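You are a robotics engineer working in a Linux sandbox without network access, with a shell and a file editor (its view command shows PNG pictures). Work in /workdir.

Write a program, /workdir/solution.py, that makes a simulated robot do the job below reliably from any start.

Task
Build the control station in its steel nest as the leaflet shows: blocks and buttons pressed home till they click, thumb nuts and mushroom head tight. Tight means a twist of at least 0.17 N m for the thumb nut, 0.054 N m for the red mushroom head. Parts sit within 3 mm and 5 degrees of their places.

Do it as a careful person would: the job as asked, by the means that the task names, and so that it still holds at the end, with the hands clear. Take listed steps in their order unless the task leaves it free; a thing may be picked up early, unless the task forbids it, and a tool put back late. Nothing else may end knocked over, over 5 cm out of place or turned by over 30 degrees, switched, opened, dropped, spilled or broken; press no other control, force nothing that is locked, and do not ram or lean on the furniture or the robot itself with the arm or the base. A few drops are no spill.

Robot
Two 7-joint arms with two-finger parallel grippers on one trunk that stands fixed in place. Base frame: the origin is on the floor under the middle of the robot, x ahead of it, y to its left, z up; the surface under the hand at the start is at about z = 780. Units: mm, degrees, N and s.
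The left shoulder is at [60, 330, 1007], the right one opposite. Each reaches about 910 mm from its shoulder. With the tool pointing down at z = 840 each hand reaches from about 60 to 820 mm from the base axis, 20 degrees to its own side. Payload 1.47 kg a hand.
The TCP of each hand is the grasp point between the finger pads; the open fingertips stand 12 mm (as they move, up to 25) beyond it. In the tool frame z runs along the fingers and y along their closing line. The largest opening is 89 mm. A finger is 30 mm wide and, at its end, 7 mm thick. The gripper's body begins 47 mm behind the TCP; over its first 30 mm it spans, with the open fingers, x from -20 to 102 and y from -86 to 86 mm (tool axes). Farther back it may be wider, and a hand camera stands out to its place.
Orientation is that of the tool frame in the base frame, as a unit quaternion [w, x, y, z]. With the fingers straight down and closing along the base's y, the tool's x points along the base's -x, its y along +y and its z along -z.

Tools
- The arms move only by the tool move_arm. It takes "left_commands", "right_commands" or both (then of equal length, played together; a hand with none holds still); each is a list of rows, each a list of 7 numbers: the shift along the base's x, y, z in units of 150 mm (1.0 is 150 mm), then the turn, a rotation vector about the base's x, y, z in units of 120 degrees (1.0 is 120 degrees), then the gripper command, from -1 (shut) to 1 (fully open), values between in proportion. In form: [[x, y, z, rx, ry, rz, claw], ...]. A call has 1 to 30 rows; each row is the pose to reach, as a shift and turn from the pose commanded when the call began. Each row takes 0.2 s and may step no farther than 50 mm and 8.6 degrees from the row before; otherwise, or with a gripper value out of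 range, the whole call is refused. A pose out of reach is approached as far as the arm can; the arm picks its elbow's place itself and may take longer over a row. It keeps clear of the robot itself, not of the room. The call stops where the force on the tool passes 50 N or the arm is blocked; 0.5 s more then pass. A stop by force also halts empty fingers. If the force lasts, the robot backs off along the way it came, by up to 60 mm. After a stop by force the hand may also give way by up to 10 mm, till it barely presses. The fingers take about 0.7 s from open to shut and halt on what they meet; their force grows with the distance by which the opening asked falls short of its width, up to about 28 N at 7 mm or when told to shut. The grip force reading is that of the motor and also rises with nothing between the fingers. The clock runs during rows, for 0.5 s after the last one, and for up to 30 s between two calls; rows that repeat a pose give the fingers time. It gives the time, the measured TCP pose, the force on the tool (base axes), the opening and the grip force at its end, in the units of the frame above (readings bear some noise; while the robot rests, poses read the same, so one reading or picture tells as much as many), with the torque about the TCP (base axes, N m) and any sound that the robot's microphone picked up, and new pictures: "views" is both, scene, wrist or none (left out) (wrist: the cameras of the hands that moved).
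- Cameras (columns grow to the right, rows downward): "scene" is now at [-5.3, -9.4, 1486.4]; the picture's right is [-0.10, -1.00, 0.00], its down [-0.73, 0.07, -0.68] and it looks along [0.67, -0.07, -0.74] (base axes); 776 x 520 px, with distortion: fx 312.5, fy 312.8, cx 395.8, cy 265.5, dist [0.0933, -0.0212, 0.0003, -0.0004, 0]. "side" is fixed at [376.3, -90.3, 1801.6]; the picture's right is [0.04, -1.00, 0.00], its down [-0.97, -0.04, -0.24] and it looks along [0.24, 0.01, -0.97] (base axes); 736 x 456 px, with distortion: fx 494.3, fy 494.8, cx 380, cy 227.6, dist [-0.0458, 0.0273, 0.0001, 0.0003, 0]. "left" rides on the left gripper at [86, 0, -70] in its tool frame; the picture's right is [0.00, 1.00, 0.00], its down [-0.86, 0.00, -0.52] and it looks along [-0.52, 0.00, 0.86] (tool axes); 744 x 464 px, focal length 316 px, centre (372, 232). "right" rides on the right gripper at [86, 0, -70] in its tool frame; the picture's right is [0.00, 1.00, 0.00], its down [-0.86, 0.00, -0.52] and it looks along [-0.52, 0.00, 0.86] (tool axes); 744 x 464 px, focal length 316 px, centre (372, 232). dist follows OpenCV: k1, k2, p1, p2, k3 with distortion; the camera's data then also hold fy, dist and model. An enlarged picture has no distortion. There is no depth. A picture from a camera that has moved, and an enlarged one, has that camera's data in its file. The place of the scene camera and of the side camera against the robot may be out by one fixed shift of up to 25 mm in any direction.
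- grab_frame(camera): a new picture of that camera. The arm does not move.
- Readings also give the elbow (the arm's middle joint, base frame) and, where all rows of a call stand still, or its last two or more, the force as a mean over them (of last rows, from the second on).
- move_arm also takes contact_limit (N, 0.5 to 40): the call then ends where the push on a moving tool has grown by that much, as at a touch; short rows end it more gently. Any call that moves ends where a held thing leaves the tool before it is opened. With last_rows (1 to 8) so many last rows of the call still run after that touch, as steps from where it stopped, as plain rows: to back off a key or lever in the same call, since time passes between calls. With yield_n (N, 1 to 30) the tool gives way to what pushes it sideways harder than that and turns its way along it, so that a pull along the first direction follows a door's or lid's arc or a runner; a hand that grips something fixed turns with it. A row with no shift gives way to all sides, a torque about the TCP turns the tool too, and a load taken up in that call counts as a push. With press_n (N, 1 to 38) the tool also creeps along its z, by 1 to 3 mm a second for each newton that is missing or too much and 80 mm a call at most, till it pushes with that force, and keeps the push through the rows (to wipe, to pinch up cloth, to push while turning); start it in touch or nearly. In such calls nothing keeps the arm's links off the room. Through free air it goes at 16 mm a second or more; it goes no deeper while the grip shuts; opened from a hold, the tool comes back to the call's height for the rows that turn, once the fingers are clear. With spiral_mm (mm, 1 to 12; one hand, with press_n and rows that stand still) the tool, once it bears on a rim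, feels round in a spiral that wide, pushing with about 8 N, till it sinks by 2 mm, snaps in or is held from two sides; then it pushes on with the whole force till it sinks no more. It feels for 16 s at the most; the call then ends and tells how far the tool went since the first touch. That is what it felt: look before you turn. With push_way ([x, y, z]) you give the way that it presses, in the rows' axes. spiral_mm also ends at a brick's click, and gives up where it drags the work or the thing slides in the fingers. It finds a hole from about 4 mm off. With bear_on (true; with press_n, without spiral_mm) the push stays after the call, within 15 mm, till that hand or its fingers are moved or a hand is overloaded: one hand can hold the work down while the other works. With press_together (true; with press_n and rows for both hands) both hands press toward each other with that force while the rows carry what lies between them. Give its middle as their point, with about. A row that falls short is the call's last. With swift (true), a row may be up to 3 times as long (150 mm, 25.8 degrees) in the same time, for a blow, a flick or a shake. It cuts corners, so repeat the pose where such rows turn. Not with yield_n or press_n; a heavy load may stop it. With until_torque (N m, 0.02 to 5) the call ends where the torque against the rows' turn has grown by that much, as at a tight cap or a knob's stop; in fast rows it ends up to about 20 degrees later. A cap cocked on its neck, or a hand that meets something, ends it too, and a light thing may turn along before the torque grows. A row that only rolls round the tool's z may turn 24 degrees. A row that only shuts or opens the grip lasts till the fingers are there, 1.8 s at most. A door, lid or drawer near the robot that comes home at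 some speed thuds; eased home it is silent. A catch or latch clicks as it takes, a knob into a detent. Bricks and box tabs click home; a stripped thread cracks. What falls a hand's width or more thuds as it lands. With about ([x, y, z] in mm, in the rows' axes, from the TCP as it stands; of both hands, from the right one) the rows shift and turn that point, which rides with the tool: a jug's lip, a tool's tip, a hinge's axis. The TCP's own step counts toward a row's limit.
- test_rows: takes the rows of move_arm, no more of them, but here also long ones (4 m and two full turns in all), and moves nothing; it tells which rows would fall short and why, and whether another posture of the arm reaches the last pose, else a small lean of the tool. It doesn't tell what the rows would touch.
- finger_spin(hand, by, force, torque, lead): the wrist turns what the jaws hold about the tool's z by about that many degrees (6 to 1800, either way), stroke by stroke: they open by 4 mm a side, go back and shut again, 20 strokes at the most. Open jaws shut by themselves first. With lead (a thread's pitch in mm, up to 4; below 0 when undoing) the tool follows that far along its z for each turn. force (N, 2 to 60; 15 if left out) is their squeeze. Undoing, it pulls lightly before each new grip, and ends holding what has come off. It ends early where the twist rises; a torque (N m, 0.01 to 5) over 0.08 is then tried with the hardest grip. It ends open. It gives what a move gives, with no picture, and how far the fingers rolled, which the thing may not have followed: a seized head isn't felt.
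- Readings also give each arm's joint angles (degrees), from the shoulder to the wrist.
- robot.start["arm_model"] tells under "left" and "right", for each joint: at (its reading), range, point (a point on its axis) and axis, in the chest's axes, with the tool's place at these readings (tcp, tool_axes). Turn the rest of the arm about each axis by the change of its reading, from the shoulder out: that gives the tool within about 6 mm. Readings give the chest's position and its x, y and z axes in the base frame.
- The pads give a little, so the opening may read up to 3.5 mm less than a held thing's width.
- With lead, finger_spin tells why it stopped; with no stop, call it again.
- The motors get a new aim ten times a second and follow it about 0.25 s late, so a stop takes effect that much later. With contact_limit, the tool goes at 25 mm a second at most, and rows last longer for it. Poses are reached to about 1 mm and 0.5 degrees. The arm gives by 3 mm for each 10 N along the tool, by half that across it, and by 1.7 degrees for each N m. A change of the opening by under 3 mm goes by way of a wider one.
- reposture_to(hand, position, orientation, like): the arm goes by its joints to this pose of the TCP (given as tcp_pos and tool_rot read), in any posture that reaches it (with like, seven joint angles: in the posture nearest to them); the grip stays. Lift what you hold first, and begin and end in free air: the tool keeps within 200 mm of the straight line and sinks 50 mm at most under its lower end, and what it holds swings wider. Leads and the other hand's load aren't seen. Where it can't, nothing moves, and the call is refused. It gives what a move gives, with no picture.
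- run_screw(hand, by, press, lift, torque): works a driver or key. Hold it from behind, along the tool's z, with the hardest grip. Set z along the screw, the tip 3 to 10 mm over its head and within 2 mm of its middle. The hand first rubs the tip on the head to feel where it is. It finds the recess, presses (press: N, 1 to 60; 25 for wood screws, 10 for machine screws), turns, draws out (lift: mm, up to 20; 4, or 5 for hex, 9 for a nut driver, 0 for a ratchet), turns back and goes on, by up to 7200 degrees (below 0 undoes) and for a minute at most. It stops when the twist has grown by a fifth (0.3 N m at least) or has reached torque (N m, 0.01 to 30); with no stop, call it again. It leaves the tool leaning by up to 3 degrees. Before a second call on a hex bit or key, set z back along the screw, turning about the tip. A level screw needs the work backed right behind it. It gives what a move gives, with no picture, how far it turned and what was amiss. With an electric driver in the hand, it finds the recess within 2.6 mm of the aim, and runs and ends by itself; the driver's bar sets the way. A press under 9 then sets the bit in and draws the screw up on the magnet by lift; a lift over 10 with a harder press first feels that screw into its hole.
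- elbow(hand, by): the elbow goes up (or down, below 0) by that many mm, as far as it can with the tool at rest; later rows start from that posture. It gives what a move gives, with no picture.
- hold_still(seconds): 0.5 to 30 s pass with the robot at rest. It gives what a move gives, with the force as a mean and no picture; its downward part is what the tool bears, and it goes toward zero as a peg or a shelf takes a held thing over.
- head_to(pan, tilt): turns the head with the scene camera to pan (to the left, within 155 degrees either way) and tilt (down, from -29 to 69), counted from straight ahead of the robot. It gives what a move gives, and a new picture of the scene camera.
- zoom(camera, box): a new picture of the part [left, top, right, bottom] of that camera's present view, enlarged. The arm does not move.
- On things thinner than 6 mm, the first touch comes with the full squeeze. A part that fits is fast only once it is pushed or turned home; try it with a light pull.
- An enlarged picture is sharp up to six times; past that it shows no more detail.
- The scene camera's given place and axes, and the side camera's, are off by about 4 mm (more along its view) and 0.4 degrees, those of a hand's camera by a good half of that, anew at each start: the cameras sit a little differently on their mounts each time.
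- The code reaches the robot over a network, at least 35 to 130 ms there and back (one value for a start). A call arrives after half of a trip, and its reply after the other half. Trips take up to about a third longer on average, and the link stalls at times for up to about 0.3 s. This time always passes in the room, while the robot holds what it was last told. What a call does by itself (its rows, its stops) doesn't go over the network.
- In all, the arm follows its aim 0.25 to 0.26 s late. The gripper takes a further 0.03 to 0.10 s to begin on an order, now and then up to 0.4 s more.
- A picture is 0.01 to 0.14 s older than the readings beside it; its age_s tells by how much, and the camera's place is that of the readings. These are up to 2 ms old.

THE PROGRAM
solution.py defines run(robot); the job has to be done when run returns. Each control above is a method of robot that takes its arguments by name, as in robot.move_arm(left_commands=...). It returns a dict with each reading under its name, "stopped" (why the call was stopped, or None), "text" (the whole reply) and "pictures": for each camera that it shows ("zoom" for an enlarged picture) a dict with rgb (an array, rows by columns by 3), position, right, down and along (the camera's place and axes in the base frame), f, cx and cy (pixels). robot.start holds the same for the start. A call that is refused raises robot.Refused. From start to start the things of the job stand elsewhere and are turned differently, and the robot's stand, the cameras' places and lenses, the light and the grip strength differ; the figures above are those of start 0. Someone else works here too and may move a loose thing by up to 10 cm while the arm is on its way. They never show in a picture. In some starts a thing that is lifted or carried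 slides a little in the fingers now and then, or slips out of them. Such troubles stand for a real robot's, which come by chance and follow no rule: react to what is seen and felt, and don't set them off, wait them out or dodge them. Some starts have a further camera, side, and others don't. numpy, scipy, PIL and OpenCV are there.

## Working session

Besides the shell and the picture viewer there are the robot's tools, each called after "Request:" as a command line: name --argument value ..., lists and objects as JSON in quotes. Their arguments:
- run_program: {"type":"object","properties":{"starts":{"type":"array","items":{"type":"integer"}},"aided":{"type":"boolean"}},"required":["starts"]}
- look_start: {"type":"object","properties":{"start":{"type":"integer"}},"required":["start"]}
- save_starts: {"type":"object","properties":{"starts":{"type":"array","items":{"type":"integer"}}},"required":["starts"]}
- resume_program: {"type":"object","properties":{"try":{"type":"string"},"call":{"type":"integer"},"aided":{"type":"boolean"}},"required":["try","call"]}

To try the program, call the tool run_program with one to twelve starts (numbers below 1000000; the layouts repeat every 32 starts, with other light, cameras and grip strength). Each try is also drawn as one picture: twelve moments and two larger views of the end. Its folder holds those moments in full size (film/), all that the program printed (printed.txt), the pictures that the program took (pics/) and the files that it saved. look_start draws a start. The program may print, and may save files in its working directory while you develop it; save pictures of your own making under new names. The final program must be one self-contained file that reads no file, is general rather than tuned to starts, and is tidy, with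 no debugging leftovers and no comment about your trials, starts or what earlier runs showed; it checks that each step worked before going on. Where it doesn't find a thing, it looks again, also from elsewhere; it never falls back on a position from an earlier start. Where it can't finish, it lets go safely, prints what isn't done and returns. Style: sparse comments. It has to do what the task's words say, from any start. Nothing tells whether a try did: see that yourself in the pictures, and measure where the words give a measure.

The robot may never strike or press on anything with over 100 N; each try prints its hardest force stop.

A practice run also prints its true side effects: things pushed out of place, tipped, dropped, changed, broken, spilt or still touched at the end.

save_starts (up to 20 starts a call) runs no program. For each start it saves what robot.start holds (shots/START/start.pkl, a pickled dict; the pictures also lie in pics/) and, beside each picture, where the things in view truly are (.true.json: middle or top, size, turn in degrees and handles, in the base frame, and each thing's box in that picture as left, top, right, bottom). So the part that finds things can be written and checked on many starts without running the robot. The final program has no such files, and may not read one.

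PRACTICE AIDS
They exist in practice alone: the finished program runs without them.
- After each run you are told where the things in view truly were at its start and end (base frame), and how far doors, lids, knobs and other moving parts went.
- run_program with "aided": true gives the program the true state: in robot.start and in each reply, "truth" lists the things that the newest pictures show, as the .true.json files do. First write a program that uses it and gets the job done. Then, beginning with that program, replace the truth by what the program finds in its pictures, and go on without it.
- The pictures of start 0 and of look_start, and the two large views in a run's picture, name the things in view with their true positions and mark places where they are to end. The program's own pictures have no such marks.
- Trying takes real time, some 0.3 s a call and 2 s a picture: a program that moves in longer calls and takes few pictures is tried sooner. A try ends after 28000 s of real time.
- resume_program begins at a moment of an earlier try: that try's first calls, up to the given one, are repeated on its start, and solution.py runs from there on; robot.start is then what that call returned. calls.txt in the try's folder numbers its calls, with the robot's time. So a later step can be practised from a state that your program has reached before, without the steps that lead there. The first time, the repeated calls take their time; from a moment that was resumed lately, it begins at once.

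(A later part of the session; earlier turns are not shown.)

```bash
cd /workdir; ls; ls dev; wc -l dev/*.py; ls runs | tail -30; free -m
```

```text
dev
pics
runs
shots
solution.py
start0
a_base.py
b_shapes.py
c_vision.py
clean.py
d_arm.py
dims.py
dims2.py
e1.py
e2.py
e3.py
e4.py
e5.py
e6.py
e7.py
e8.py
e_bench.py
f_plan.py
g_task.py
geo0.py
lg.sh
lib.py
make.sh
mont.py
mounts.pkl
old_arm.py
show.py
top.py
tri.py
v1.py
x0.py
x1.py
x2.py
z_debug.py
   109 dev/a_base.py
   277 dev/b_shapes.py
   424 dev/c_vision.py
  1757 dev/clean.py
   157 dev/d_arm.py
   103 dev/dims.py
     9 dev/dims2.py
    19 dev/e1.py
    19 dev/e2.py
    16 dev/e3.py
    24 dev/e4.py
    24 dev/e5.py
    13 dev/e6.py
    31 dev/e7.py
    45 dev/e8.py
   149 dev/e_bench.py
   180 dev/f_plan.py
   461 dev/g_task.py
    66 dev/geo0.py
    25 dev/lib.py
    11 dev/mont.py
   129 dev/old_arm.py
    41 dev/show.py
    20 dev/top.py
    32 dev/tri.py
     7 dev/v1.py
    73 dev/x0.py
    32 dev/x1.py
    62 dev/x2.py
   121 dev/z_debug.py
  4436 total
011_start14
011_start5
011_start8
012_start11
012_start14
013_start1
013_start11
013_start14
013_start3
014_start0
014_start1
014_start11
014_start14
014_start2
014_start3
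014_start4
014_start5
015_start4
016_start0
016_start1
016_start10
016_start11
016_start12
016_start2
016_start3
016_start4
016_start5
016_start7
016_start8
016_start9
               total        used        free      shared  buff/cache   available
Mem:            3987         318        3644          13         249        3668
Swap:              0           0           0
```

```bash
cd /workdir; cat dev/g_task.py
```

```text
# ---------------------------------------------------------------- the job

class Step:
    """A part's seat on its base; it meets the base at entry over that seat, and a thread begins at thread."""

    def __init__(self, shape, base, offset, entry, hover=42, push=8, click=False, thread=0, pitch=0, torque=0):
        self.shape, self.base, self.offset, self.entry, self.hover = shape, base, offset, entry, hover
        self.push, self.click, self.thread, self.pitch, self.torque = push, click, thread, pitch, torque
        self.part, self.done = None, False

    def seat(self, bench):
        return bench.placed(self.base).pose @ self.offset


def leaflet():
    return [Step(BOX, NEST, Pose([0, 0, 10]), 8),
            *[Step(BLOCKS[colour], BOX, Pose([x, 0, 4]), 7, push=15, click=True) for colour, x in PLACES.items()],
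            *[Step(GLAND, BOX, upright([104.5 * end, 0, 10], 90 - 90 * end), 20, push=6) for end in (1, -1)],
            Step(COVER, BOX, Pose([0, 0, 30]), 17, hover=48),
            *[Step(NUT, COVER, Pose([x, 0, 22]), 14, push=3, thread=6, pitch=1, torque=0.18) for x in STUDS],
            *[Step(BUTTONS[colour], COVER, Pose([x, 0, 12]), 10, push=14, click=True) for colour, x in PLACES.items()],
            Step(MUSHROOM, BUTTONS[RED], Pose([0, 0, 28]), 11, push=3, thread=7.5, pitch=1.25, torque=0.06)]


SURVEY_BOX = 140, 0, 604, 289
STATIONS = [((560, 480, 320), -90, 0), ((560, 300, 320), -90, 0), ((530, 130, 320), -90, 0), ((470, 130, 260), 15, -20),
            ((530, 150, 320), 90, 0), ((560, 350, 320), 90, 0), ((480, 380, 260), 45, -20)]
FAR_STATIONS = [((480, 380, 300), 40, -48), ((480, 130, 300), 10, -48)]
FEEL_AROUND = np.vstack([radius * rim(1, 0.5)[start::step, :2] for radius, start, step in ((0.8, 0, 3), (1.6, 1, 2), (2.4, 0, 1))])
TORQUE_NOISE = 0.09


class Scout:
    """Moves the hands about, and keeps the map of the bench up to date."""

    def __init__(self, robot):
        self.arms = [Arm(robot, "left"), Arm(robot, "right")]
        self.bench, self.leads = Bench(), []

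    def park(self, arm):
        if not arm.pose.near(arm.rest, 10, 10):
            arm.move(*route(arm, Room(self.bench), arm.rest))
            if arm.elbow_aside > 60:
                arm.take_posture(arm.rest)

    def go(self, arm, goal):
        for other in self.arms:
            if other is not arm:
                self.park(other)
        room = Room(self.bench)
        arm.move(*route(arm, room, room.lifted(arm, goal)))
        if arm.elbow_aside > 150:
            arm.lift_elbow()

    def stereo_views(self, arm, pose):
        arm.claw, views = FULL_OPENING, []
        for side in (-1, 1):
            self.go(arm, pose.shifted(side * pose.R @ CAMERA.R @ [26, 14, 0]))
            views.append(arm.view(SURVEY_BOX))
        return views

    def tour(self, shift=(0, 0, 0)):
        """Pairs of views down on the bench, and across it."""
        views, far_views = [], []
        for arm in self.arms:
            for stations, taken in ((STATIONS, views), (FAR_STATIONS, far_views)):
                for (x, y, z), yaw, lean in stations:
                    place = vec(x, y * arm.side, self.bench.height + z) + shift
                    taken += self.stereo_views(arm, tool_pose(place, yaw * arm.side, lean))
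        return views, far_views

    def finger_close_up(self, arm):
        for yaw in (-50, 50, -90):
            self.go(arm, tool_pose([430, 250 * arm.side, self.bench.height + 150], yaw * arm.side))
            view = arm.look(arm.pose(vec(*product((-15, 15), (-59, 59), (-22, 14)))), margin=18)
            view.fingers = Thing(finger_shape(FULL_OPENING), view.tool)
            if calibrate_on_fingers(view) > 0.75:
                return view
        raise Trouble("the hand camera does not show its fingers clearly")

    def get_ready(self):
        bench = self.bench
        for arm in self.arms:
            arm.grip(FULL_OPENING)
            arm.take_posture(arm.rest)
        close_ups = [self.finger_close_up(arm) for arm in self.arms]
        views, far_views = self.tour()
        for arm in self.arms:
            balance(arm.lens, [view for view in views if view.lens is arm.lens])
        bench.search(views, WORK_AREA)
        for rough, reaches in ((True, (6, 4, 3, 2, 1.5)), (False, (2, 1.5, 1))):
            level = [bench.laid(thing) for thing in bench.things
                     if thing.shape not in TRAYS and (rough or thing.level)]
            bench.height += calibrate(close_ups, views, level, reaches)
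            bench.review(views)
        self.take_stock(views, far_views)

    def take_stock(self, views, far_views):
        self.bench.search(views, WORK_AREA)
        self.bench.map_out(views, far_views)
        self.leads = self.bench.lumps()[-5:]

    def look_around(self, point):
        arm = min(self.arms, key=lambda arm: np.linalg.norm(point - arm.shoulder))
        out = (point - arm.shoulder) * [1, 1, 0]
        place = arm.shoulder + unit(out) * np.clip(np.linalg.norm(out) - 30, 350, 580)
        place[0], place[2] = max(place[0], 340), self.bench.height + 250
        return [view for turn in (-60, 60) for view in self.stereo_views(arm, tool_pose(place, bearing(out) + turn))]

    def lose(self, part):
        for group in (self.bench.loose, self.bench.built):
            if part in group:
                group.remove(part)
        self.leads.append(part.middle)

    def find(self, shape):
        """Follows up the leads on all that is missing, and if need be tours the bench again from other places."""
        bench = self.bench
        for shift in ((-40, 0, -30), (20, 0, 30), None):
            while self.leads and bench.missing():
                point = self.leads.pop()
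                views = self.look_around(point)
                bench.review(views)
                for fallen in (False, True):
                    if bench.missing():
                        bench.search(views, (point[:2] - 170, point[:2] + 170), fallen)
            self.leads.clear()
            if any(thing.shape is shape for thing in bench.loose + bench.fixed):
                return
            if shift:
                views, far_views = self.tour(shift)
                bench.review(views)
                self.take_stock(views, far_views)
                self.leads += [thing.middle for thing in bench.built[:1]]
        raise Trouble(f"the {shape.name} was not found")


class Handler(Scout):
    """Picks parts up and puts them down."""

    def confirm(self, arm, part):
        """Refits the part in a close picture."""
        view, others = arm.look(part.cloud, margin=25), self.bench.around(part)
        found = self.bench.refined(part, [view] + part.views[:4] * (not part.level), others)
        if judge(found, [view], others)[0] < CERTAIN:
            found = best([self.bench.refined(part, [view], others), self.bench.best_turned(part, [view])])
        if found.score < SURE:
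            self.bench.refuted.append(part)
            self.lose(part)
            raise Trouble("it is not where it was")
        part.adopt(found)

    def sight_load(self, arm, view):
        """Updates where the part sits in the fingers; True if the picture shows it clearly."""
        shape, pose, axes = arm.held.shape, view.tool @ arm.held.pose, about_z(tool_yaw(view.tool))
        found = fit(Thing(shape, pose), [view], (1.5, 0.5, 0.05, 0.05, 0.05, 1), (), (2.5, 1.5, 1, 0.7), axes)
        if not found.pose.near(pose, 0.5, 1) or not 0 < arm.held.edge_score < found.edge_score + 0.1:
            starts = [nudged(pose, np.r_[0, 0, -drop, turn * axes[:, 1]], view.tool([0, 0, 15]))
                      for drop, turn in product((0, 4), (0, -10, 10))]
            free = [fit(Thing(shape, start), [view], (3, 0.5, 3, 2, 8, 1), (), axes=axes) for start in starts]
            found = plainer(found, max(free, key=lambda thing: thing.edge_score))
        if found.edge_score > SURE:
            arm.held.pose, arm.held.edge_score = view.tool.inverse() @ found.pose, found.edge_score
        view.loads.append(Thing(shape, view.tool @ arm.held.pose))
        return found.edge_score > SURE

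    def pick(self, part, transfer):
        arm, grip = transfer.arm, transfer.grip
        planned = part.pose @ transfer.pick_spin @ grip.pose
        arm.claw = grip.opening
        self.go(arm, planned.raised(HOVER))
        self.confirm(arm, part)
        pose = part.pose @ transfer.pick_spin
        tool = pose @ grip.pose
        if not tool.near(planned, 12, 15) or effort(arm, tool) + Room(self.bench, part).crowding(tool, grip) == np.inf:
            raise Trouble("it needs another grip")
        arm.settle(tool.raised(HOVER - 10), 0.8, 2)
        if arm.feel(tool, 4) and not arm.pose.near(tool, 3, 3):
            self.lose(part)
            raise Trouble("something is in the way of the fingers")
        if not arm.pose.near(tool, 1.5, 2):
            arm.feel(tool, 4)
        arm.grip(0)
        if abs(arm.width - grip.width + 1) > 3.5:
            self.lose(part)
            raise Trouble("the fingers missed it")
        x, _, z = arm.pose.inverse()(pose.p)
        self.bench.loose.remove(part)
        arm.held = Thing(part.shape, Pose([x, 0, z], grip.pose.R.T))
        if not self.sight_load(arm, arm.look(part.cloud)) or arm.feel(arm.aim.raised(22), 10):
            self.lose(self.let_go(arm))
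            raise Trouble("the fingers have no good hold")

    def let_go(self, arm, play=7):
        part, arm.held = arm.load, None
        arm.grip(arm.width + play)
        return part

    def put_down(self, arm, pose):
        self.go(arm, pose.raised(HOVER) @ arm.held.pose.inverse())
        clear = self.sight_load(arm, arm.look(arm.load.cloud))
        tool = pose @ arm.held.pose.inverse()
        arm.feel(tool.raised(-5), 3)
        early = arm.pose.p[2] - tool.p[2]
        if early > 12 and not arm.tried[arm.held]:
            arm.tried[arm.held] += 1
            self.bench.bare[np.linalg.norm(self.bench.bare[:, :2] - pose.p[:2], axis=1) < 60, 2] = 0
            raise Trouble("the spot is taken")
        part = self.bench.laid(self.let_go(arm))
        self.bench.loose.append(part)
        if early > 4 or not clear:
            self.lose(part)
        arm.move(arm.aim.raised(HOVER), step=20)

    def empty_hands(self):
        for arm in self.arms:
            if arm.held and arm.width < 10:
                self.lose(self.let_go(arm))
            elif arm.held:
                room, shape, hold = Room(self.bench), arm.held.shape, arm.held.pose.inverse()
                rests = [max(shape.rests, key=lambda rest: rest[2] @ arm.load.pose.R[2])]
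                poses = (spot @ spin for spot in free_spots(room, shape, arm.pose.p, rests) for spin in spins(shape))
                fitting = (pose for pose in poses if effort(arm, pose @ hold) < 2 and room.for_arm(arm, pose @ hold) > 1)
                self.put_down(arm, next(fitting, self.bench.laid(arm.load).pose))
            elif arm.claw == 0:
                arm.grip(arm.width + 8)

    def relay(self, part, seat=None):
        """A move to a free spot: upright and in reach of the seat, or on its side if it stands on its head."""
        room, shape, overturned = Room(self.bench, part), part.shape, part.pose.tilt > 135
        source, goal = Site(room, shape, part.pose), seat and Site(room, shape, seat)
        near = (part.pose.p + seat.p) / 2 if seat and part.pose.tilt < 45 else part.pose.p
        for spot in islice(free_spots(room, shape, near, shape.rests[1:-1] if overturned else shape.rests[:1]), 60):
            stop = Site(room, shape, spot)
            if overturned or not seat or best_transfer(self.arms, stop, goal, 9):
                there = best_transfer(self.arms, source, stop, 24)
                if there:
                    return there
        return None

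    def plan(self, shape, seat):
        """The next move: a part to its seat, or to a spot from where it can get there, or a neighbour out of its way."""
        parts, moves = [thing for thing in self.bench.loose if thing.shape is shape], []
        for part in parts:
            room = Room(self.bench, part)
            direct = best_transfer(self.arms, Site(room, shape, part.pose), Site(room, shape, seat), 14)
            relay = None if direct and direct.cost < 9 else self.relay(part, seat)
            moves += [(move.cost + 5 * (move is relay), part, move, move is direct) for move in (direct, relay) if move]
        if moves:
            return min(moves, key=first)[1:]
        centres = vec(seat.p, *[part.middle for part in parts])
        for distance, other in sorted(((gap(other.cloud, centres, centres), other) for other in self.bench.loose), key=first):
            relay = distance < 60 and other not in parts and self.relay(other)
            if relay:
                return other, relay, False
        for part in parts:
            self.bench.refuted.append(part)
            self.lose(part)
        raise Trouble("no hand can get hold of it")


class Builder(Handler):
    """Puts the parts in their places."""

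    def __init__(self, robot):
        super().__init__(robot)
        self.steps = leaflet()

    def sight_seat(self, step, views):
        base = self.bench.placed(step.base)
        found = fit(base, views, (1.5, 1.5, 0.05, 0.05, 0.05, 0.3), self.bench.around(base), (4, 2.5, 1.5, 1, 0.7))
        return (found if found.edge_score > SURE else base).pose @ step.offset

    def feel_in(self, arm, step, seat):
        """Slides the part about under a light push till it sinks in; True if it did."""
        arm.press(3, rows=6)
        for offset in FEEL_AROUND:
            miss = arm.load.pose.p - seat.p
            if miss[2] < step.entry - 2.8:
                return True
            caught = miss[2] < step.entry - 1.5 or np.linalg.norm(arm.force[:2]) > 5
            arm.press(3, rows=3, slide=0.15 * arm.force[:2] if caught else np.clip(offset - miss[:2], -2, 2))
        return False

    def enter(self, arm, step, transfer):
        """Brings the held part over its seat and lowers it in; gives the seat as seen from close by."""
        def tool(height):
            return (seat @ transfer.goal_spin).raised(height) @ arm.held.pose.inverse()

        def sight():
            views.append(arm.look(arm.load.cloud, window))
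            if not self.sight_load(arm, views[-1]):
                raise Trouble("it sits badly in the fingers")
            return self.sight_seat(step, views)

        seat, views, aside = step.seat(self.bench), [], min(70, step.shape.radius + 12)
        window = self.bench.placed(step.base).cloud
        window = window[np.linalg.norm(window - seat.p, axis=1) < step.shape.radius + 35]
        self.go(arm, min((tool(step.hover) @ Pose([0, y, 0]) for y in (-aside, aside)), key=arm.strain))
        seat = sight()
        for _ in range(2):
            if effort(arm, tool(step.thread)) + Room(self.bench).crowding(tool(step.thread), transfer.grip) == np.inf:
                raise Trouble("it cannot be put in with this hold")
            arm.move(tool(step.hover))
            arm.move(tool(step.entry + 5), step=15)
            seat = sight()
            arm.settle(tool(step.entry + 3))
            if self.feel_in(arm, step, seat):
                return seat
            arm.move(tool(step.entry + 8), step=15)
            seat = sight()
        raise Trouble("it does not go in")

    def push_home(self, arm, step, seat, clicks):
        for push in (step.push, step.push + 10 * step.click, step.push + 18 * step.click):
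            arm.press(push, rows=8)
            down = arm.load.pose.p[2] - seat.p[2] < step.thread + 2.5
            if arm.clicks > clicks if step.click else down:
                return
        arm.press(1)
        if not step.click or not arm.feel(arm.aim.raised(8), 5) or not down:
            arm.feel(arm.aim.raised(step.entry + 5), 10)
            if arm.stopped:
                self.lose(self.let_go(arm))
            raise Trouble("it does not go home")

    def seated(self, step, part, views, height):
        """The part as the views show it, if that is at this height over its seat."""
        seat, others = step.seat(self.bench).raised(height), self.bench.around(part)
        expected = min((seat @ spin for spin in spins(step.shape)), key=lambda pose: np.linalg.norm(pose.R - part.pose.R))
        found = fit(Thing(step.shape, expected), views, (1, 1, 0.3, 0.3, 0.3, 1), others, (2.5, 1.5, 1))
        return found if found.score > DOUBTFUL and found.pose.near(expected, 2.8, 4) else None

    def verify(self, arm, step, part, height=0):
        arm.move(arm.aim.raised(50), step=20)
        return (self.seated(step, part, [arm.look(part.cloud, margin=40)], height)
                or self.seated(step, part, self.look_around(part.middle), height))

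    def install(self, arm, step, transfer):
        clicks = arm.clicks
        self.push_home(arm, step, self.enter(arm, step, transfer), clicks)
        part = self.let_go(arm, transfer.grip.opening - transfer.grip.width)
        step.part = self.verify(arm, step, part, step.thread) or (part if step.click else None)
        if step.part is None:
            self.lose(part)
            raise Trouble("it is not in its place")
        self.bench.built.append(step.part)
        step.done = not step.thread

    def widest_stroke(self, step):
        """The arm, the grip and the yaws between which the part is best turned."""
        room, place, strokes = Room(self.bench, step.part), step.seat(self.bench).p, []
        for arm, grip in product(self.arms, [grip for grip in GRIPS[step.shape] if grip.centred and grip.cost < 4]):
            yaws = bearing(place - arm.shoulder) + 180 + np.arange(145, -146, -10)
            tools = [upright(place, yaw) @ grip.pose for yaw in yaws]
            costs = [max(effort(arm, tool), room.crowding(tool, grip) - 6) for tool in tools]
            for free, run_of in groupby(zip(costs, yaws), key=lambda pair: pair[0] < np.inf):
                own_costs, own_yaws = zip(*run_of)
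                if free and len(own_yaws) > 4:
                    cost = 60 / len(own_yaws) + np.mean(own_costs) + grip.cost + arm.tried[step]
                    strokes.append((cost + arm.pose.near(arm.rest, 10, 10), arm, grip, own_yaws[0], own_yaws[-1]))
        if not strokes:
            raise Trouble("no hand can turn it")
        return min(strokes, key=first)[1:]

    def tighten(self, arm, step, most, about):
        """Turns on in small steps; True as soon as the readings leave no doubt that it is tight."""
        twists = []
        for _ in range(int(most / 2.5)):
            arm.turn(2.5, about)
            twists.append(arm.torque[2])
            if any(np.mean(twists[-n:]) - TORQUE_NOISE / np.sqrt(n) > step.torque for n in range(1, len(twists) + 1)):
                return True
            if len(twists) > 11 and np.mean(twists[-12:]) < 0.3 * step.torque:
                break
        return False

    def screw(self, step):
        """Turns the part down its thread stroke by stroke, and the last bit gently."""
        arm, grip, start, end = self.widest_stroke(step)
        arm.tried[step] += 1
        place, turned, felt = step.part.pose.p * [1, 1, 0] + step.seat(self.bench).p * UP, 0, False
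        about = None if grip.pose.tilt > 179 else place
        arm.claw = grip.opening
        self.go(arm, upright(place, start).raised(step.thread + 30) @ grip.pose)
        for _ in range(int((step.thread / step.pitch + 4) * 360 / (start - end))):
            height = max(0, step.thread - turned / 360 * step.pitch - 0.5)
            arm.settle(upright(place, start).raised(height) @ grip.pose, 0.6, 2)
            arm.grip(0)
            if abs(arm.width - grip.width) > 4:
                break
            if felt and self.tighten(arm, step, min(100, start - end), about):
                step.done = True
                break
            if not felt:
                arm.turn(start - end, about, until_torque=0.65 * step.torque)
            felt = bool(arm.stopped)
            stroke = (start - tool_yaw(arm.pose) + 10) % 360 - 10
            turned += stroke
            arm.grip(grip.opening)
            arm.turn(-max(stroke, 1), about)
        arm.grip(grip.opening)
        down = self.verify(arm, step, step.part)
        step.done = step.done and down is not None
        if down:
            step.part.adopt(down)
        elif not any(self.verify(arm, step, step.part, height) for height in (step.thread, step.thread / 2)):
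            self.lose(step.part)
            step.part = None
        if not step.done:
            raise Trouble("it is not tight")

    def advance(self, step):
        self.empty_hands()
        if step.part:
            return self.screw(step)
        self.find(step.shape)
        part, transfer, direct = self.plan(step.shape, step.seat(self.bench).raised(step.thread))
        transfer.arm.tried[transfer.grip] += 1
        self.pick(part, transfer)
        if direct:
            self.install(transfer.arm, step, transfer)
        else:
            self.put_down(transfer.arm, transfer.goal)
        transfer.arm.tried[transfer.grip] -= 1

    def build(self):
        self.get_ready()
        self.find(NEST)
        for step in self.steps:
            for _ in range(14):
                if not step.done:
                    attempt(step.shape.name, self.advance, step)
            if not step.done:
                break

    def stand_clear(self):
        self.empty_hands()
        for arm in self.arms:
            self.park(arm)


def attempt(what, action, *arguments):
    try:
        action(*arguments)
        return True
    except Trouble as trouble:
        print(f"{what}: {trouble}")
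        return False


def run(robot):
    builder = Builder(robot)
    attempt("looking over the bench", builder.build)
    for _ in range(3):
        if attempt("standing clear", builder.stand_clear):
            break
    left = [step.shape.name for step in builder.steps if not step.done]
    print("Not done: " + ", ".join(left) if left else "The control station is built.")
```

```bash
cd /workdir; cat dev/a_base.py dev/d_arm.py dev/x2.py dev/z_debug.py
```

```text
"""Builds the control station in its nest, guided by the two hand cameras."""
from collections import Counter
from functools import lru_cache
from itertools import groupby, islice, product
from operator import itemgetter

import cv2
import numpy as np
from scipy import ndimage
from scipy.spatial import KDTree
from scipy.spatial.transform import Rotation

UP = np.array([0.0, 0.0, 1.0])
TOOL_DOWN = np.diag([-1.0, 1.0, -1.0])
first = itemgetter(0)


def vec(*values):
    return np.array(values, float)


def unit(v):
    return v / np.maximum(np.linalg.norm(v, axis=-1, keepdims=True), 1e-9)


def rot(rotvec):
    return Rotation.from_rotvec(rotvec, degrees=True).as_matrix()


def rotvec_of(R):
    return Rotation.from_matrix(R).as_rotvec(degrees=True)


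def about_z(angle):
    return rot([0, 0, angle])


def wrap(angle, period=360):
    return (angle + period / 2) % period - period / 2


def bearing(v):
    return np.degrees(np.arctan2(v[1], v[0]))


def angle_between(a, b):
    return np.degrees(np.arccos(np.clip(a @ b, -1, 1)))


class Pose:
    def __init__(self, p=(0, 0, 0), R=np.eye(3)):
        self.p, self.R = np.array(p, float), R

    def __matmul__(self, other):
        return Pose(self(other.p), self.R @ other.R)

    def __call__(self, points):
        return np.asarray(points, float) @ self.R.T + self.p

    def inverse(self):
        return Pose(-self.R.T @ self.p, self.R.T)

    def shifted(self, by):
        return Pose(self.p + by, self.R)

    def raised(self, by):
        return self.shifted(by * UP)

    def at_height(self, z):
        return self.raised(z - self.p[2])

    def near(self, other, mm, degrees):
        return np.linalg.norm(self.p - other.p) < mm and np.linalg.norm(rotvec_of(self.R @ other.R.T)) < degrees

    @property
    def yaw(self):
        return bearing(self.R[:, 0])

    @property
    def tilt(self):
        return angle_between(self.R[:, 2], UP)


def upright(p, yaw=0):
    return Pose(p, about_z(yaw))


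def tool_pose(p, yaw, lean=0):
    """Fingers down; the hand camera looks toward yaw, and lean swings the fingers the other way."""
    return Pose(p, about_z(yaw) @ TOOL_DOWN @ rot([0, lean, 0]))


def tool_yaw(pose):
    return bearing(pose.R[:, 1]) - 90


class Trouble(Exception):
    pass


FULL_OPENING = 89.0
ROW_UNITS = vec(150, 150, 150, 120, 120, 120)
WRIST_REACH, WRIST_BEHIND, WRIST_ASIDE, MOST_TWIST = 636, 247, 76, 160
CAMERA = Pose([85.7, 0, -70], np.array([[0, -0.8562, -0.5167], [1, 0, 0], [0, -0.5167, 0.8562]]))
FOCAL, PICTURE = 316.2, vec(744, 464)


def tip_reach(opening):
    return np.interp(opening, [0, 20, 29, 40, 56, 72, 89], [25, 25.4, 25.1, 24.3, 22, 18.3, 12.2])


# ---------------------------------------------------------------- arms

class Arm:
    def __init__(self, robot, name):
        self.robot, self.name = robot, name
        self.side = 1 if name == "left" else -1
        self.shoulder = vec(*robot.start["chest position"]) + (60, 330 * self.side, 0)
        self.rest = tool_pose([330, 430 * self.side, 1090], -90 * self.side)
        self.lens, self.camera_offsets = Lens(), []
        self.claw, self.held, self.clicks, self.tried = FULL_OPENING, None, 0, Counter()
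        self.read(robot.start)

    def call(self, control, **arguments):
        try:
            return getattr(self.robot, control)(**arguments)
        except self.robot.Refused as refusal:
            raise Trouble(f"the robot refused: {refusal}") from refusal

    def read(self, reply, aim=None):
        """Takes in the readings, and averages them into an estimate of the commanded pose."""
        w, x, y, z = reply[self.name + "_tool_rot"]
        self.pose = Pose(reply[self.name + "_tcp_pos"], Rotation.from_quat([x, y, z, w]).as_matrix())
        self.force = vec(*reply[self.name + "_contact_force"])
        self.torque = vec(*reply[self.name + "_wrist_torque"])
        self.elbow = vec(*reply[self.name + "_elbow"])
        self.width = reply[self.name + "_gripper_width"]
        self.twist = self.side * reply[self.name + "_joint angles"][6]
        self.stopped = reply["stopped"] or ""
        self.clicks += "snap" in reply["text"]
        if aim is None or self.stopped or not self.pose.near(aim, 3, 1.5):
            self.aim, self.trust = self.pose, 1
            return
        self.trust = min(self.trust + 1, 4)
        turn = rot(rotvec_of(self.pose.R @ aim.R.T) / self.trust)
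        self.aim = Pose(aim.p + (self.pose.p - aim.p) / self.trust, turn @ aim.R)

    @property
    def load(self):
        return Thing(self.held.shape, self.pose @ self.held.pose)

    def posture(self, pose):
        """With the elbow up: the distance from shoulder to wrist, and the wrist's twist and bend."""
        z = pose.R[:, 2]
        out = pose.p - WRIST_BEHIND * z - self.shoulder
        forearm = unit(unit(out) - 0.9 * UP * np.sqrt(max(0, 1 - (np.linalg.norm(out) / 725) ** 2)))
        aside = unit(forearm - (forearm @ z) * z)
        twist = np.degrees(np.arctan2(aside @ pose.R[:, 1], aside @ pose.R[:, 0]))
        return np.linalg.norm(out - WRIST_ASIDE * aside), twist, angle_between(forearm, z)

    def strain(self, pose):
        """Zero for an easy pose, infinite for one out of reach."""
        stretch, twist, bend = self.posture(pose)
        if not 200 < stretch < WRIST_REACH or abs(twist) > MOST_TWIST or bend < 12 or pose.p[0] < 280:
            return np.inf
        return max(0, stretch - 600) / 15 + max(0, abs(twist) - 130) / 20 + abs(twist) / 400 + max(0, 28 - bend) / 6

    def unwound_yaw(self, pose, twist):
        nominal = twist + 180 + bearing(pose.p - self.shoulder)
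        return nominal + wrap(tool_yaw(pose) - nominal)

    def path(self, goals, step=45, turn=8):
        """Poses along straight lines that turn the way the wrist allows."""
        pose, poses = self.aim, []
        yaw = self.unwound_yaw(pose, self.twist)
        for goal in goals:
            if poses and goal.near(pose, 0.1, 0.1):
                continue
            small = goal.near(pose, 100, 20)
            swing = wrap(tool_yaw(goal) - yaw) if small else self.unwound_yaw(goal, self.posture(goal)[1]) - yaw
            tilt = rotvec_of(about_z(-swing) @ goal.R @ pose.R.T)
            count = int(1 + max(np.linalg.norm(goal.p - pose.p) / step, (abs(swing) + np.linalg.norm(tilt)) / turn))
            for t in np.arange(1, count + 1) / count:
                poses.append(Pose(pose.p + t * (goal.p - pose.p), about_z(t * swing) @ rot(t * tilt) @ pose.R))
            pose, yaw = goal, yaw + swing
        return poses

    def send(self, shifts, aim=None, **options):
        claw = float(np.clip(2 * self.claw / FULL_OPENING - 1, -1, 1))
        rows = [[float(v) for v in vec(*shift) / ROW_UNITS] + [claw] for shift in shifts]
        self.read(self.call("move_arm", **{self.name + "_commands": rows}, **options), aim)
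        if self.held and self.width < 10:
            raise Trouble("it slipped out of the fingers")

    def play(self, poses, **options):
        """Runs the poses as rows; False if the robot stopped on the way."""
        while poses:
            shifts = []
            for pose in poses[:30]:
                turn = rotvec_of(pose.R @ self.aim.R.T)
                if np.linalg.norm(turn) > 150 and shifts:
                    break
                shifts.append((*pose.p - self.aim.p, *turn))
            self.send(shifts, poses[len(shifts) - 1], **options)
            if self.stopped:
                return False
            poses = poses[len(shifts):]
        return True

    def move(self, *goals, step=45):
        poses = self.path(goals, step)
        if not self.play(poses + poses[-1:]):
            raise Trouble("the arm was stopped: " + self.stopped)

    def settle(self, goal, mm=0.4, tries=3):
        for _ in range(tries):
            self.move(goal, step=20)
            if np.linalg.norm((self.pose.p - goal.p)[:2]) < mm:
                break

    def feel(self, goal, force):
        """Moves till it touches something; True if it did."""
        return not self.play(self.path([goal], 5), contact_limit=force)

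    def press(self, force, rows=6, slide=(0, 0)):
        self.send([[*slide, 0, 0, 0, 0]] * rows, press_n=force, push_way=[0, 0, -1])

    def grip(self, opening):
        self.claw = opening
        self.send([[0] * 6] * 2, self.aim)

    def turn(self, degrees, about=None, **options):
        """Turns clockwise: round the tool's own axis, or round an upright axis through a point."""
        axis, step, pivot = (self.aim.R[:, 2], 23.5, self.aim.p) if about is None else (-UP, 8, about)
        turns = np.outer(np.linspace(0, degrees, int(np.ceil(abs(degrees) / step)) + 1)[1:], axis)
        if about is not None:
            options["about"] = (about - self.aim.p).tolist()
        self.send([(0, 0, 0, *turn) for turn in turns], nudged(self.aim, vec(0, 0, 0, *turns[-1]), pivot), **options)

    def take_posture(self, pose):
        x, y, z, w = Rotation.from_matrix(pose.R).as_quat()
        like = [-self.side * bearing(pose.p - self.shoulder), 0, 0, 110, 0, 65, self.side * self.posture(pose)[1]]
        self.read(self.call("reposture_to", hand=self.name, position=pose.p.tolist(),
                            orientation=[float(v) for v in (w, x, y, z)], like=[float(v) for v in like]))

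    @property
    def elbow_aside(self):
        wrist = self.pose.p - WRIST_BEHIND * self.pose.R[:, 2]
        return abs((self.elbow - self.shoulder) @ unit(np.cross(UP, wrist - self.shoulder)))

    def lift_elbow(self):
        self.read(self.call("elbow", hand=self.name, by=200), self.aim)

    def view(self, box):
        picture = self.call("zoom", camera=self.name, box=[int(round(v)) for v in box])["pictures"]["zoom"]
        self.camera_offsets.append(picture["position"] - self.pose(CAMERA.p))
        return View(picture, self.lens, self.width, self.camera_offsets)

    def look(self, *clouds, margin=14):
        """An enlarged picture that holds these points."""
        local = (self.pose @ CAMERA @ self.lens.mount).inverse()(np.vstack(clouds))
        pixels = PICTURE / 2 + FOCAL * local[:, :2] / np.maximum(local[:, 2:], 20)
        low, high = np.clip(pixels.min(0) - margin, 0, PICTURE), np.clip(pixels.max(0) + margin, 0, PICTURE)
        half = PICTURE / 2 * np.clip(((high - low) / PICTURE).max(), 1 / 4, 1)
        middle = np.clip((low + high) / 2, half, PICTURE - half)
        return self.view([*(middle - half), *(middle + half)])

NESTS={0:(690,-20),1:(572,29),2:(483,15),3:(575,133),4:(443,27),5:(650,-30),7:(500,174),8:(555,143),9:(471,204),10:(583,184),11:(434,127),12:(458,70)}
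def tr(arm):
    arm.view([100,0,644,339])
    say('      T',*['%s %s %s y%s t%s |'%(t['name'][-8:],np.round(t['centre'][:2],1),t['foot_top_z'],t['yaw'],t.get('tilt')) for t in D.truth if t['name'] in ('red mushroom head','stop actuator')])
@hook(Arm,'read')
def _(f,arm,reply,aim=None):
    f(arm,reply,aim); arm.text=reply['text']; arm.pops=getattr(arm,'pops',0)+('pop' in reply['text']); arm.gf=reply[arm.name+'_grip_force']
class Done(Exception): pass
def st(arm,seat,tag): say('  X',tag,(arm.pose.p-seat.p).round(1),'F',arm.force,'T',arm.torque,'w',arm.width,'gf',arm.gf,'j',arm.twist)
def reclick(arm,seat,p0):
    if arm.pops>p0:
        c=arm.clicks; arm.grip(0); arm.press(14,rows=8); st(arm,seat,'reclick %d'%(arm.clicks-c)); arm.press(1)
@hook(Builder,'feel_in')
def _(f,b,arm,step,seat):
    if step.shape is not MUSHROOM: return f(b,arm,step,seat)
    n=b.bench.placed(NEST).pose.p; S=min(NESTS,key=lambda k:np.hypot(*(n[:2]-NESTS[k])))
    V='C' if S in (0,3,7,10) else 'B' if S in (1,4,8,11) else 'A'
    ref=Pose(arm.pose.p-arm.load.pose.p+seat.p); h=lambda:arm.pose.p[2]-ref.p[2]
    say('VARIANT',S,V); tr(arm); p0=arm.pops; top=arm.aim; h0=h()
    at=lambda z:top.raised(z-h0)
    if V=='C':
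        for z in np.arange(10.5,5.9,-0.5):
            arm.move(at(z),step=2); st(arm,ref,'down %.1f'%z)
            if arm.force[2]>3: break
    elif V=='B':
        arm.move(at(9),step=2); st(arm,ref,'low'); arm.held=None; arm.grip(44); st(arm,ref,'open')
    else:
        arm.move(at(9.5),step=2); st(arm,ref,'low'); arm.held=None; arm.grip(38.5); st(arm,ref,'light'); tr(arm); arm.press(2.5); st(arm,ref,'pressed')
    tr(arm); arm.held=None; reclick(arm,ref,p0); arm.grip(50); tr(arm)
    step.part=Thing(MUSHROOM,seat.raised(7.5)); b.bench.built.append(step.part)
    arm.move(arm.aim.raised(50),step=20)
    arm,grip,start,end=b.widest_stroke(step); place=seat.p; about=None if grip.pose.tilt>179 else place
    arm.claw=grip.opening; b.go(arm,upright(place,start).raised(37)@grip.pose)
    ref=upright(place,start)@grip.pose
    if S in (3,4,5,7,8,9) and about is None:
        arm.settle(upright(place,(start+end)/2).raised(7.5)@grip.pose); 
        for k in range(4):
            p0=arm.pops; r=arm.call('finger_spin',hand=arm.name,by=900,force=10,torque=0.07,lead=1.25); arm.read(r); arm.claw=arm.width; st(arm,ref,'spin'); say(r['text'][:20],[l for l in r['text'].split('\n') if not l.startswith(('left','right','chest','head','clock'))]); tr(arm)
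            if arm.pops>p0: reclick(arm,ref,p0); arm.grip(50)
            elif 'twist' in r['text'] or 'torque' in arm.stopped: break
        hgt=arm.pose.p[2]-ref.p[2]
    else:
        turned=0; low=0
        for k in range(14):
            hgt=7.5-turned/360*1.25; p0=arm.pops
            arm.settle(upright(place,start).raised(max(hgt-0.5,-1))@grip.pose,0.5,2); arm.grip(37); st(arm,ref,'gripped')
            for i in range(4):
                arm.turn((start-end)/4,about); st(arm,ref,'turn')
                if arm.torque[2]>0.1: low+=1; break
            stroke=(start-tool_yaw(arm.pose)+10)%360-10; turned+=stroke
            reclick(arm,ref,p0); arm.grip(grip.opening); tr(arm); arm.turn(-max(stroke,1),about); say('turned',turned)
            if low: break
    arm.claw=grip.opening; arm.settle(upright(place,start).raised(max(hgt,0))@grip.pose,0.5,2)
    arm.grip(37); st(arm,ref,'light ramp')
    for k in range(14): arm.turn(2.5,about); st(arm,ref,'ramp')
    arm.grip(50); tr(arm); arm.grip(0); st(arm,ref,'hard ramp')
    for k in range(24):
        arm.turn(2.5,about); st(arm,ref,'ramp')
        if 'heard' in arm.text: break
    arm.grip(50); tr(arm); arm.move(arm.aim.raised(50),step=20)
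    raise Done()


# ======== debug hooks (development only)
import pickle, time, traceback, functools
np.set_printoptions(suppress=True, linewidth=200, precision=2)
NAMES={'steel nest':NEST,'station box':BOX,'station cover':COVER,'cable gland':GLAND,'thumb nut':NUT,'red mushroom head':MUSHROOM,'green contact block':BLOCKS[GREEN],'blue lamp block':BLOCKS[BLUE],'red contact block':BLOCKS[RED],'green run button':BUTTONS[GREEN],'blue pilot lens':BUTTONS[BLUE],'stop actuator':BUTTONS[RED],'housing tray':TRAYS[0],'button tray':TRAYS[1]}
class D: clock=0; n=0; truth=[]; log=[]; calls=0; out=None; t0=time.time(); views=[]; states=[]
def say(*a):
    if D.out is None: D.out=open('log.txt','w')
    print('[%4.0f c%d]'%(D.clock,D.calls),*a,file=D.out,flush=True)
class Spy:
    def __init__(s,r): s.r=r; s.start=r.start; s.Refused=r.Refused
    def __getattr__(s,name):
        def f(**k):
            D.calls+=1
            r=getattr(s.r,name)(**k); D.clock=r.get('clock',D.clock)
            if name=='zoom': D.truth=r.get('truth') or []
            else:
                x=[l for l in r['text'].split('\n') if not l.startswith(('left','right','chest','head','clock'))]
                if x: say('   >',name,[l[:150] for l in x])
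            return r
        return f
def truth_of(shape,pose,T):
    c=pose(shape.middle); tt=[t for t in T if NAMES.get(t['name']) is shape]
    if not tt: return 'no truth'
    t=min(tt,key=lambda t:np.linalg.norm(c-t['centre']))
    return 'err xy %s foot %.1f yaw %.1f tilt %.1f/%s'%((c-t['centre'])[:2].round(1),pose(shape.cloud)[:,2].min()-t['foot_top_z'][0],wrap(pose.yaw-t['yaw'],360/shape.symmetry) if shape.symmetry else 0,pose.tilt,t.get('tilt'))
def hook(cls,name):
    def deco(g):
        f=getattr(cls,name)
        setattr(cls,name,lambda *a,**k:g(f,*a,**k)); return g
    return deco
@hook(Arm,'view')
def _(f,arm,box):
    v=f(arm,box); D.n+=1; v.n=D.n; v.truth=D.truth; v.marks=[]
    D.log.append(dict(n=D.n,jpg=cv2.imencode('.jpg',v.rgb[...,::-1],[1,93])[1].tobytes(),given=(v.given.p,v.given.R),f=v.focal,centre=v.centre,hand=arm.name,w=arm.width,truth=D.truth,marks=v.marks,clock=D.clock,tcp=arm.pose.p))
    return v
def mark(view,tag,thing):
    view.marks.append((tag,thing.shape.name,thing.pose.p,thing.pose.R))
    say(' ',tag,'#%d'%view.n,thing.shape.name,'sc %.2f'%thing.score,thing.pose.p.round(1),truth_of(thing.shape,thing.pose,view.truth))
@hook(Arm,'read')
def _(f,arm,reply,aim=None):
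    f(arm,reply,aim); arm.joints=np.round(reply[arm.name+'_joint angles']).astype(int)
@hook(Builder,'get_ready')
def _(f,b):
    f(b); T=[t for e in D.log for t in e['truth']]
    say('height %.2f'%b.bench.height,'missing',[s.name for s in b.bench.missing()],'clutter',len(b.bench.clutter),'leads',len(b.leads),'real %.0f'%(time.time()-D.t0))
    for t in b.bench.things: say('  thing',t.shape.name,'%.2f'%t.score,t.level,t.pose.p.round(),round(t.pose.yaw),truth_of(t.shape,t.pose,T))
    D.bench=([(t.shape.name,t.pose.p,t.pose.R) for t in b.bench.things],b.bench.clutter,b.bench.bare,b.bench.height)
@hook(Builder,'plan')
def _(f,b,shape,seat):
    D.states.append((D.calls,shape.name,[[(t.shape.name,t.pose.p,t.pose.R) for t in g] for g in (b.bench.fixed,b.bench.loose,b.bench.built)]))
    part,t,direct=r=f(b,shape,seat); g=t.grip
    say('PLAN',part.shape.name,part.pose.p.round(),'direct' if direct else 'relay to %s'%t.goal.p.round(),t.arm.name,'cost %.1f'%t.cost,'w',g.width,'op',g.opening,(g.pose@Pose([0,0,tip_reach(g.width)])).p.round(1),'lean %.0f'%(180-g.pose.tilt),'real %.0f'%(time.time()-D.t0)); return r
@hook(Builder,'widest_stroke')
def _(f,b,step):
    arm,g,s,e=r=f(b,step); say('STROKE',arm.name,round(s),round(e),(g.pose@Pose([0,0,tip_reach(g.width)])).p.round(1),'op',g.opening,'lean %.0f'%(180-g.pose.tilt)); return r
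@hook(Arm,'look')
def _(f,arm,*a,**k):
    D.view=f(arm,*a,**k); return D.view
@hook(Builder,'confirm')
def _(f,b,arm,part):
    try: f(b,arm,part)
    finally: mark(D.view,'confirm' if part.level else 'confirm(free)',part)
@hook(Builder,'sight_load')
def _(f,b,arm,view):
    p=arm.held.pose; r=f(b,arm,view)
    t=Thing(arm.held.shape,view.tool@arm.held.pose); t.score=arm.held.edge_score; mark(view,'load' if r else 'load UNCLEAR',t)
    if not p.near(arm.held.pose,1,2): say('      SHIFT',arm.held.pose.p-p.p,rotvec_of(arm.held.pose.R@p.R.T),'w',arm.width)
    return r
@hook(Builder,'sight_seat')
def _(f,b,step,views):
    seat=f(b,step,views); base=Thing(step.base,seat@step.offset.inverse()); base.score=judge(base,views,b.bench.around(b.bench.placed(step.base)))[1]; mark(views[-1],'base',base); D.seat=seat
    say('      moved',seat.p-step.seat(b.bench).p); return seat
@hook(Builder,'seated')
def _(f,b,step,part,views,height):
    r=f(b,step,part,views,height); mark(views[0],'verify' if r else 'verify FAILED',r or part); say('      off seat',(r or part).pose.p-step.seat(b.bench).p); return r
@hook(Arm,'press')
def _(f,arm,force,*a,**k):
    o=lambda:((arm.pose@arm.held.pose).p-D.seat.p).round(1) if arm.held else arm.pose.p
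    o0=o(); f(arm,force,*a,**k); say('  slide' if 'slide' in k else '  press',force,o0,'->',o(),'F',arm.force,'w',arm.width)
@hook(Arm,'settle')
def _(f,arm,goal,*a,**k):
    c=D.calls; f(arm,goal,*a,**k); say('  settle',D.calls-c,(arm.pose.p-goal.p).round(1),rotvec_of(arm.pose.R@goal.R.T).round(1))
@hook(Arm,'feel')
def _(f,arm,goal,*a,**k):
    r=f(arm,goal,*a,**k); say('  feel',r,(arm.pose.p-goal.p).round(1),'F',arm.force); return r
@hook(Arm,'turn')
def _(f,arm,deg,*a,**k):
    j=arm.twist; f(arm,deg,*a,**k)
    if arm.claw<arm.width-0.5 and deg>0: say('  roll %.0f did %.1f'%(deg,j-arm.twist),arm.pose.p,'T',arm.torque,'F',arm.force,'w',arm.width)
@hook(Arm,'move')
def _(f,arm,*goals,**k):
    f(arm,*goals,**k)
    if not arm.pose.near(goals[-1],2.5,1.5) and k.get('step')!=20: say('  MOVE OFF',arm.name,arm.pose.p-goals[-1].p,goals[-1].p,arm.joints)
    if len(goals)>1: say('  went',arm.name,arm.pose.p.round(),round(tool_yaw(arm.pose)),arm.joints,'aside %.0f'%arm.elbow_aside,np.round(arm.posture(arm.pose)))
@hook(Arm,'lift_elbow')
def _(f,arm):
    f(arm); say('  ELBOW',arm.name,arm.joints,'aside %.0f'%arm.elbow_aside)
@hook(Arm,'take_posture')
def _(f,arm,pose):
    f(arm,pose); say('  POSTURE',arm.name,arm.joints,'aside %.0f'%arm.elbow_aside)
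_init=Trouble.__init__
def _ti(s,*a): _init(s,*a); say('TROUBLE',*a)
Trouble.__init__=_ti
@hook(Bench,'search')
def _(f,b,views,area,*a,**k):
    before=list(b.things); t0=time.time(); f(b,views,area,*a,**k)
    if len(before)>8:
        T=[t for v in views for t in v.truth]; say('search',a,k,'%.0fs'%(time.time()-t0),'views',[v.n for v in views][::3],'missing',[s.name for s in b.missing()])
        for t in b.things:
            if t not in before: say('   found',t.shape.name,'%.2f'%t.score,t.pose.p.round(),truth_of(t.shape,t.pose,T))
_binit=Builder.__init__
def _bi(s,r): _binit(s,r); D.b=s
Builder.__init__=_bi
_run=run
def run(robot):
    try: _run(Spy(robot))
    except Exception: say(traceback.format_exc()); print(traceback.format_exc()[-600:])
    say('END real %.0f'%(time.time()-D.t0))
    pickle.dump((D.log,{a.name:(a.lens.mount.p,a.lens.mount.R,a.lens.gain) for a in D.b.arms},getattr(D,'bench',None),D.states),open('views.pkl','wb'))
```

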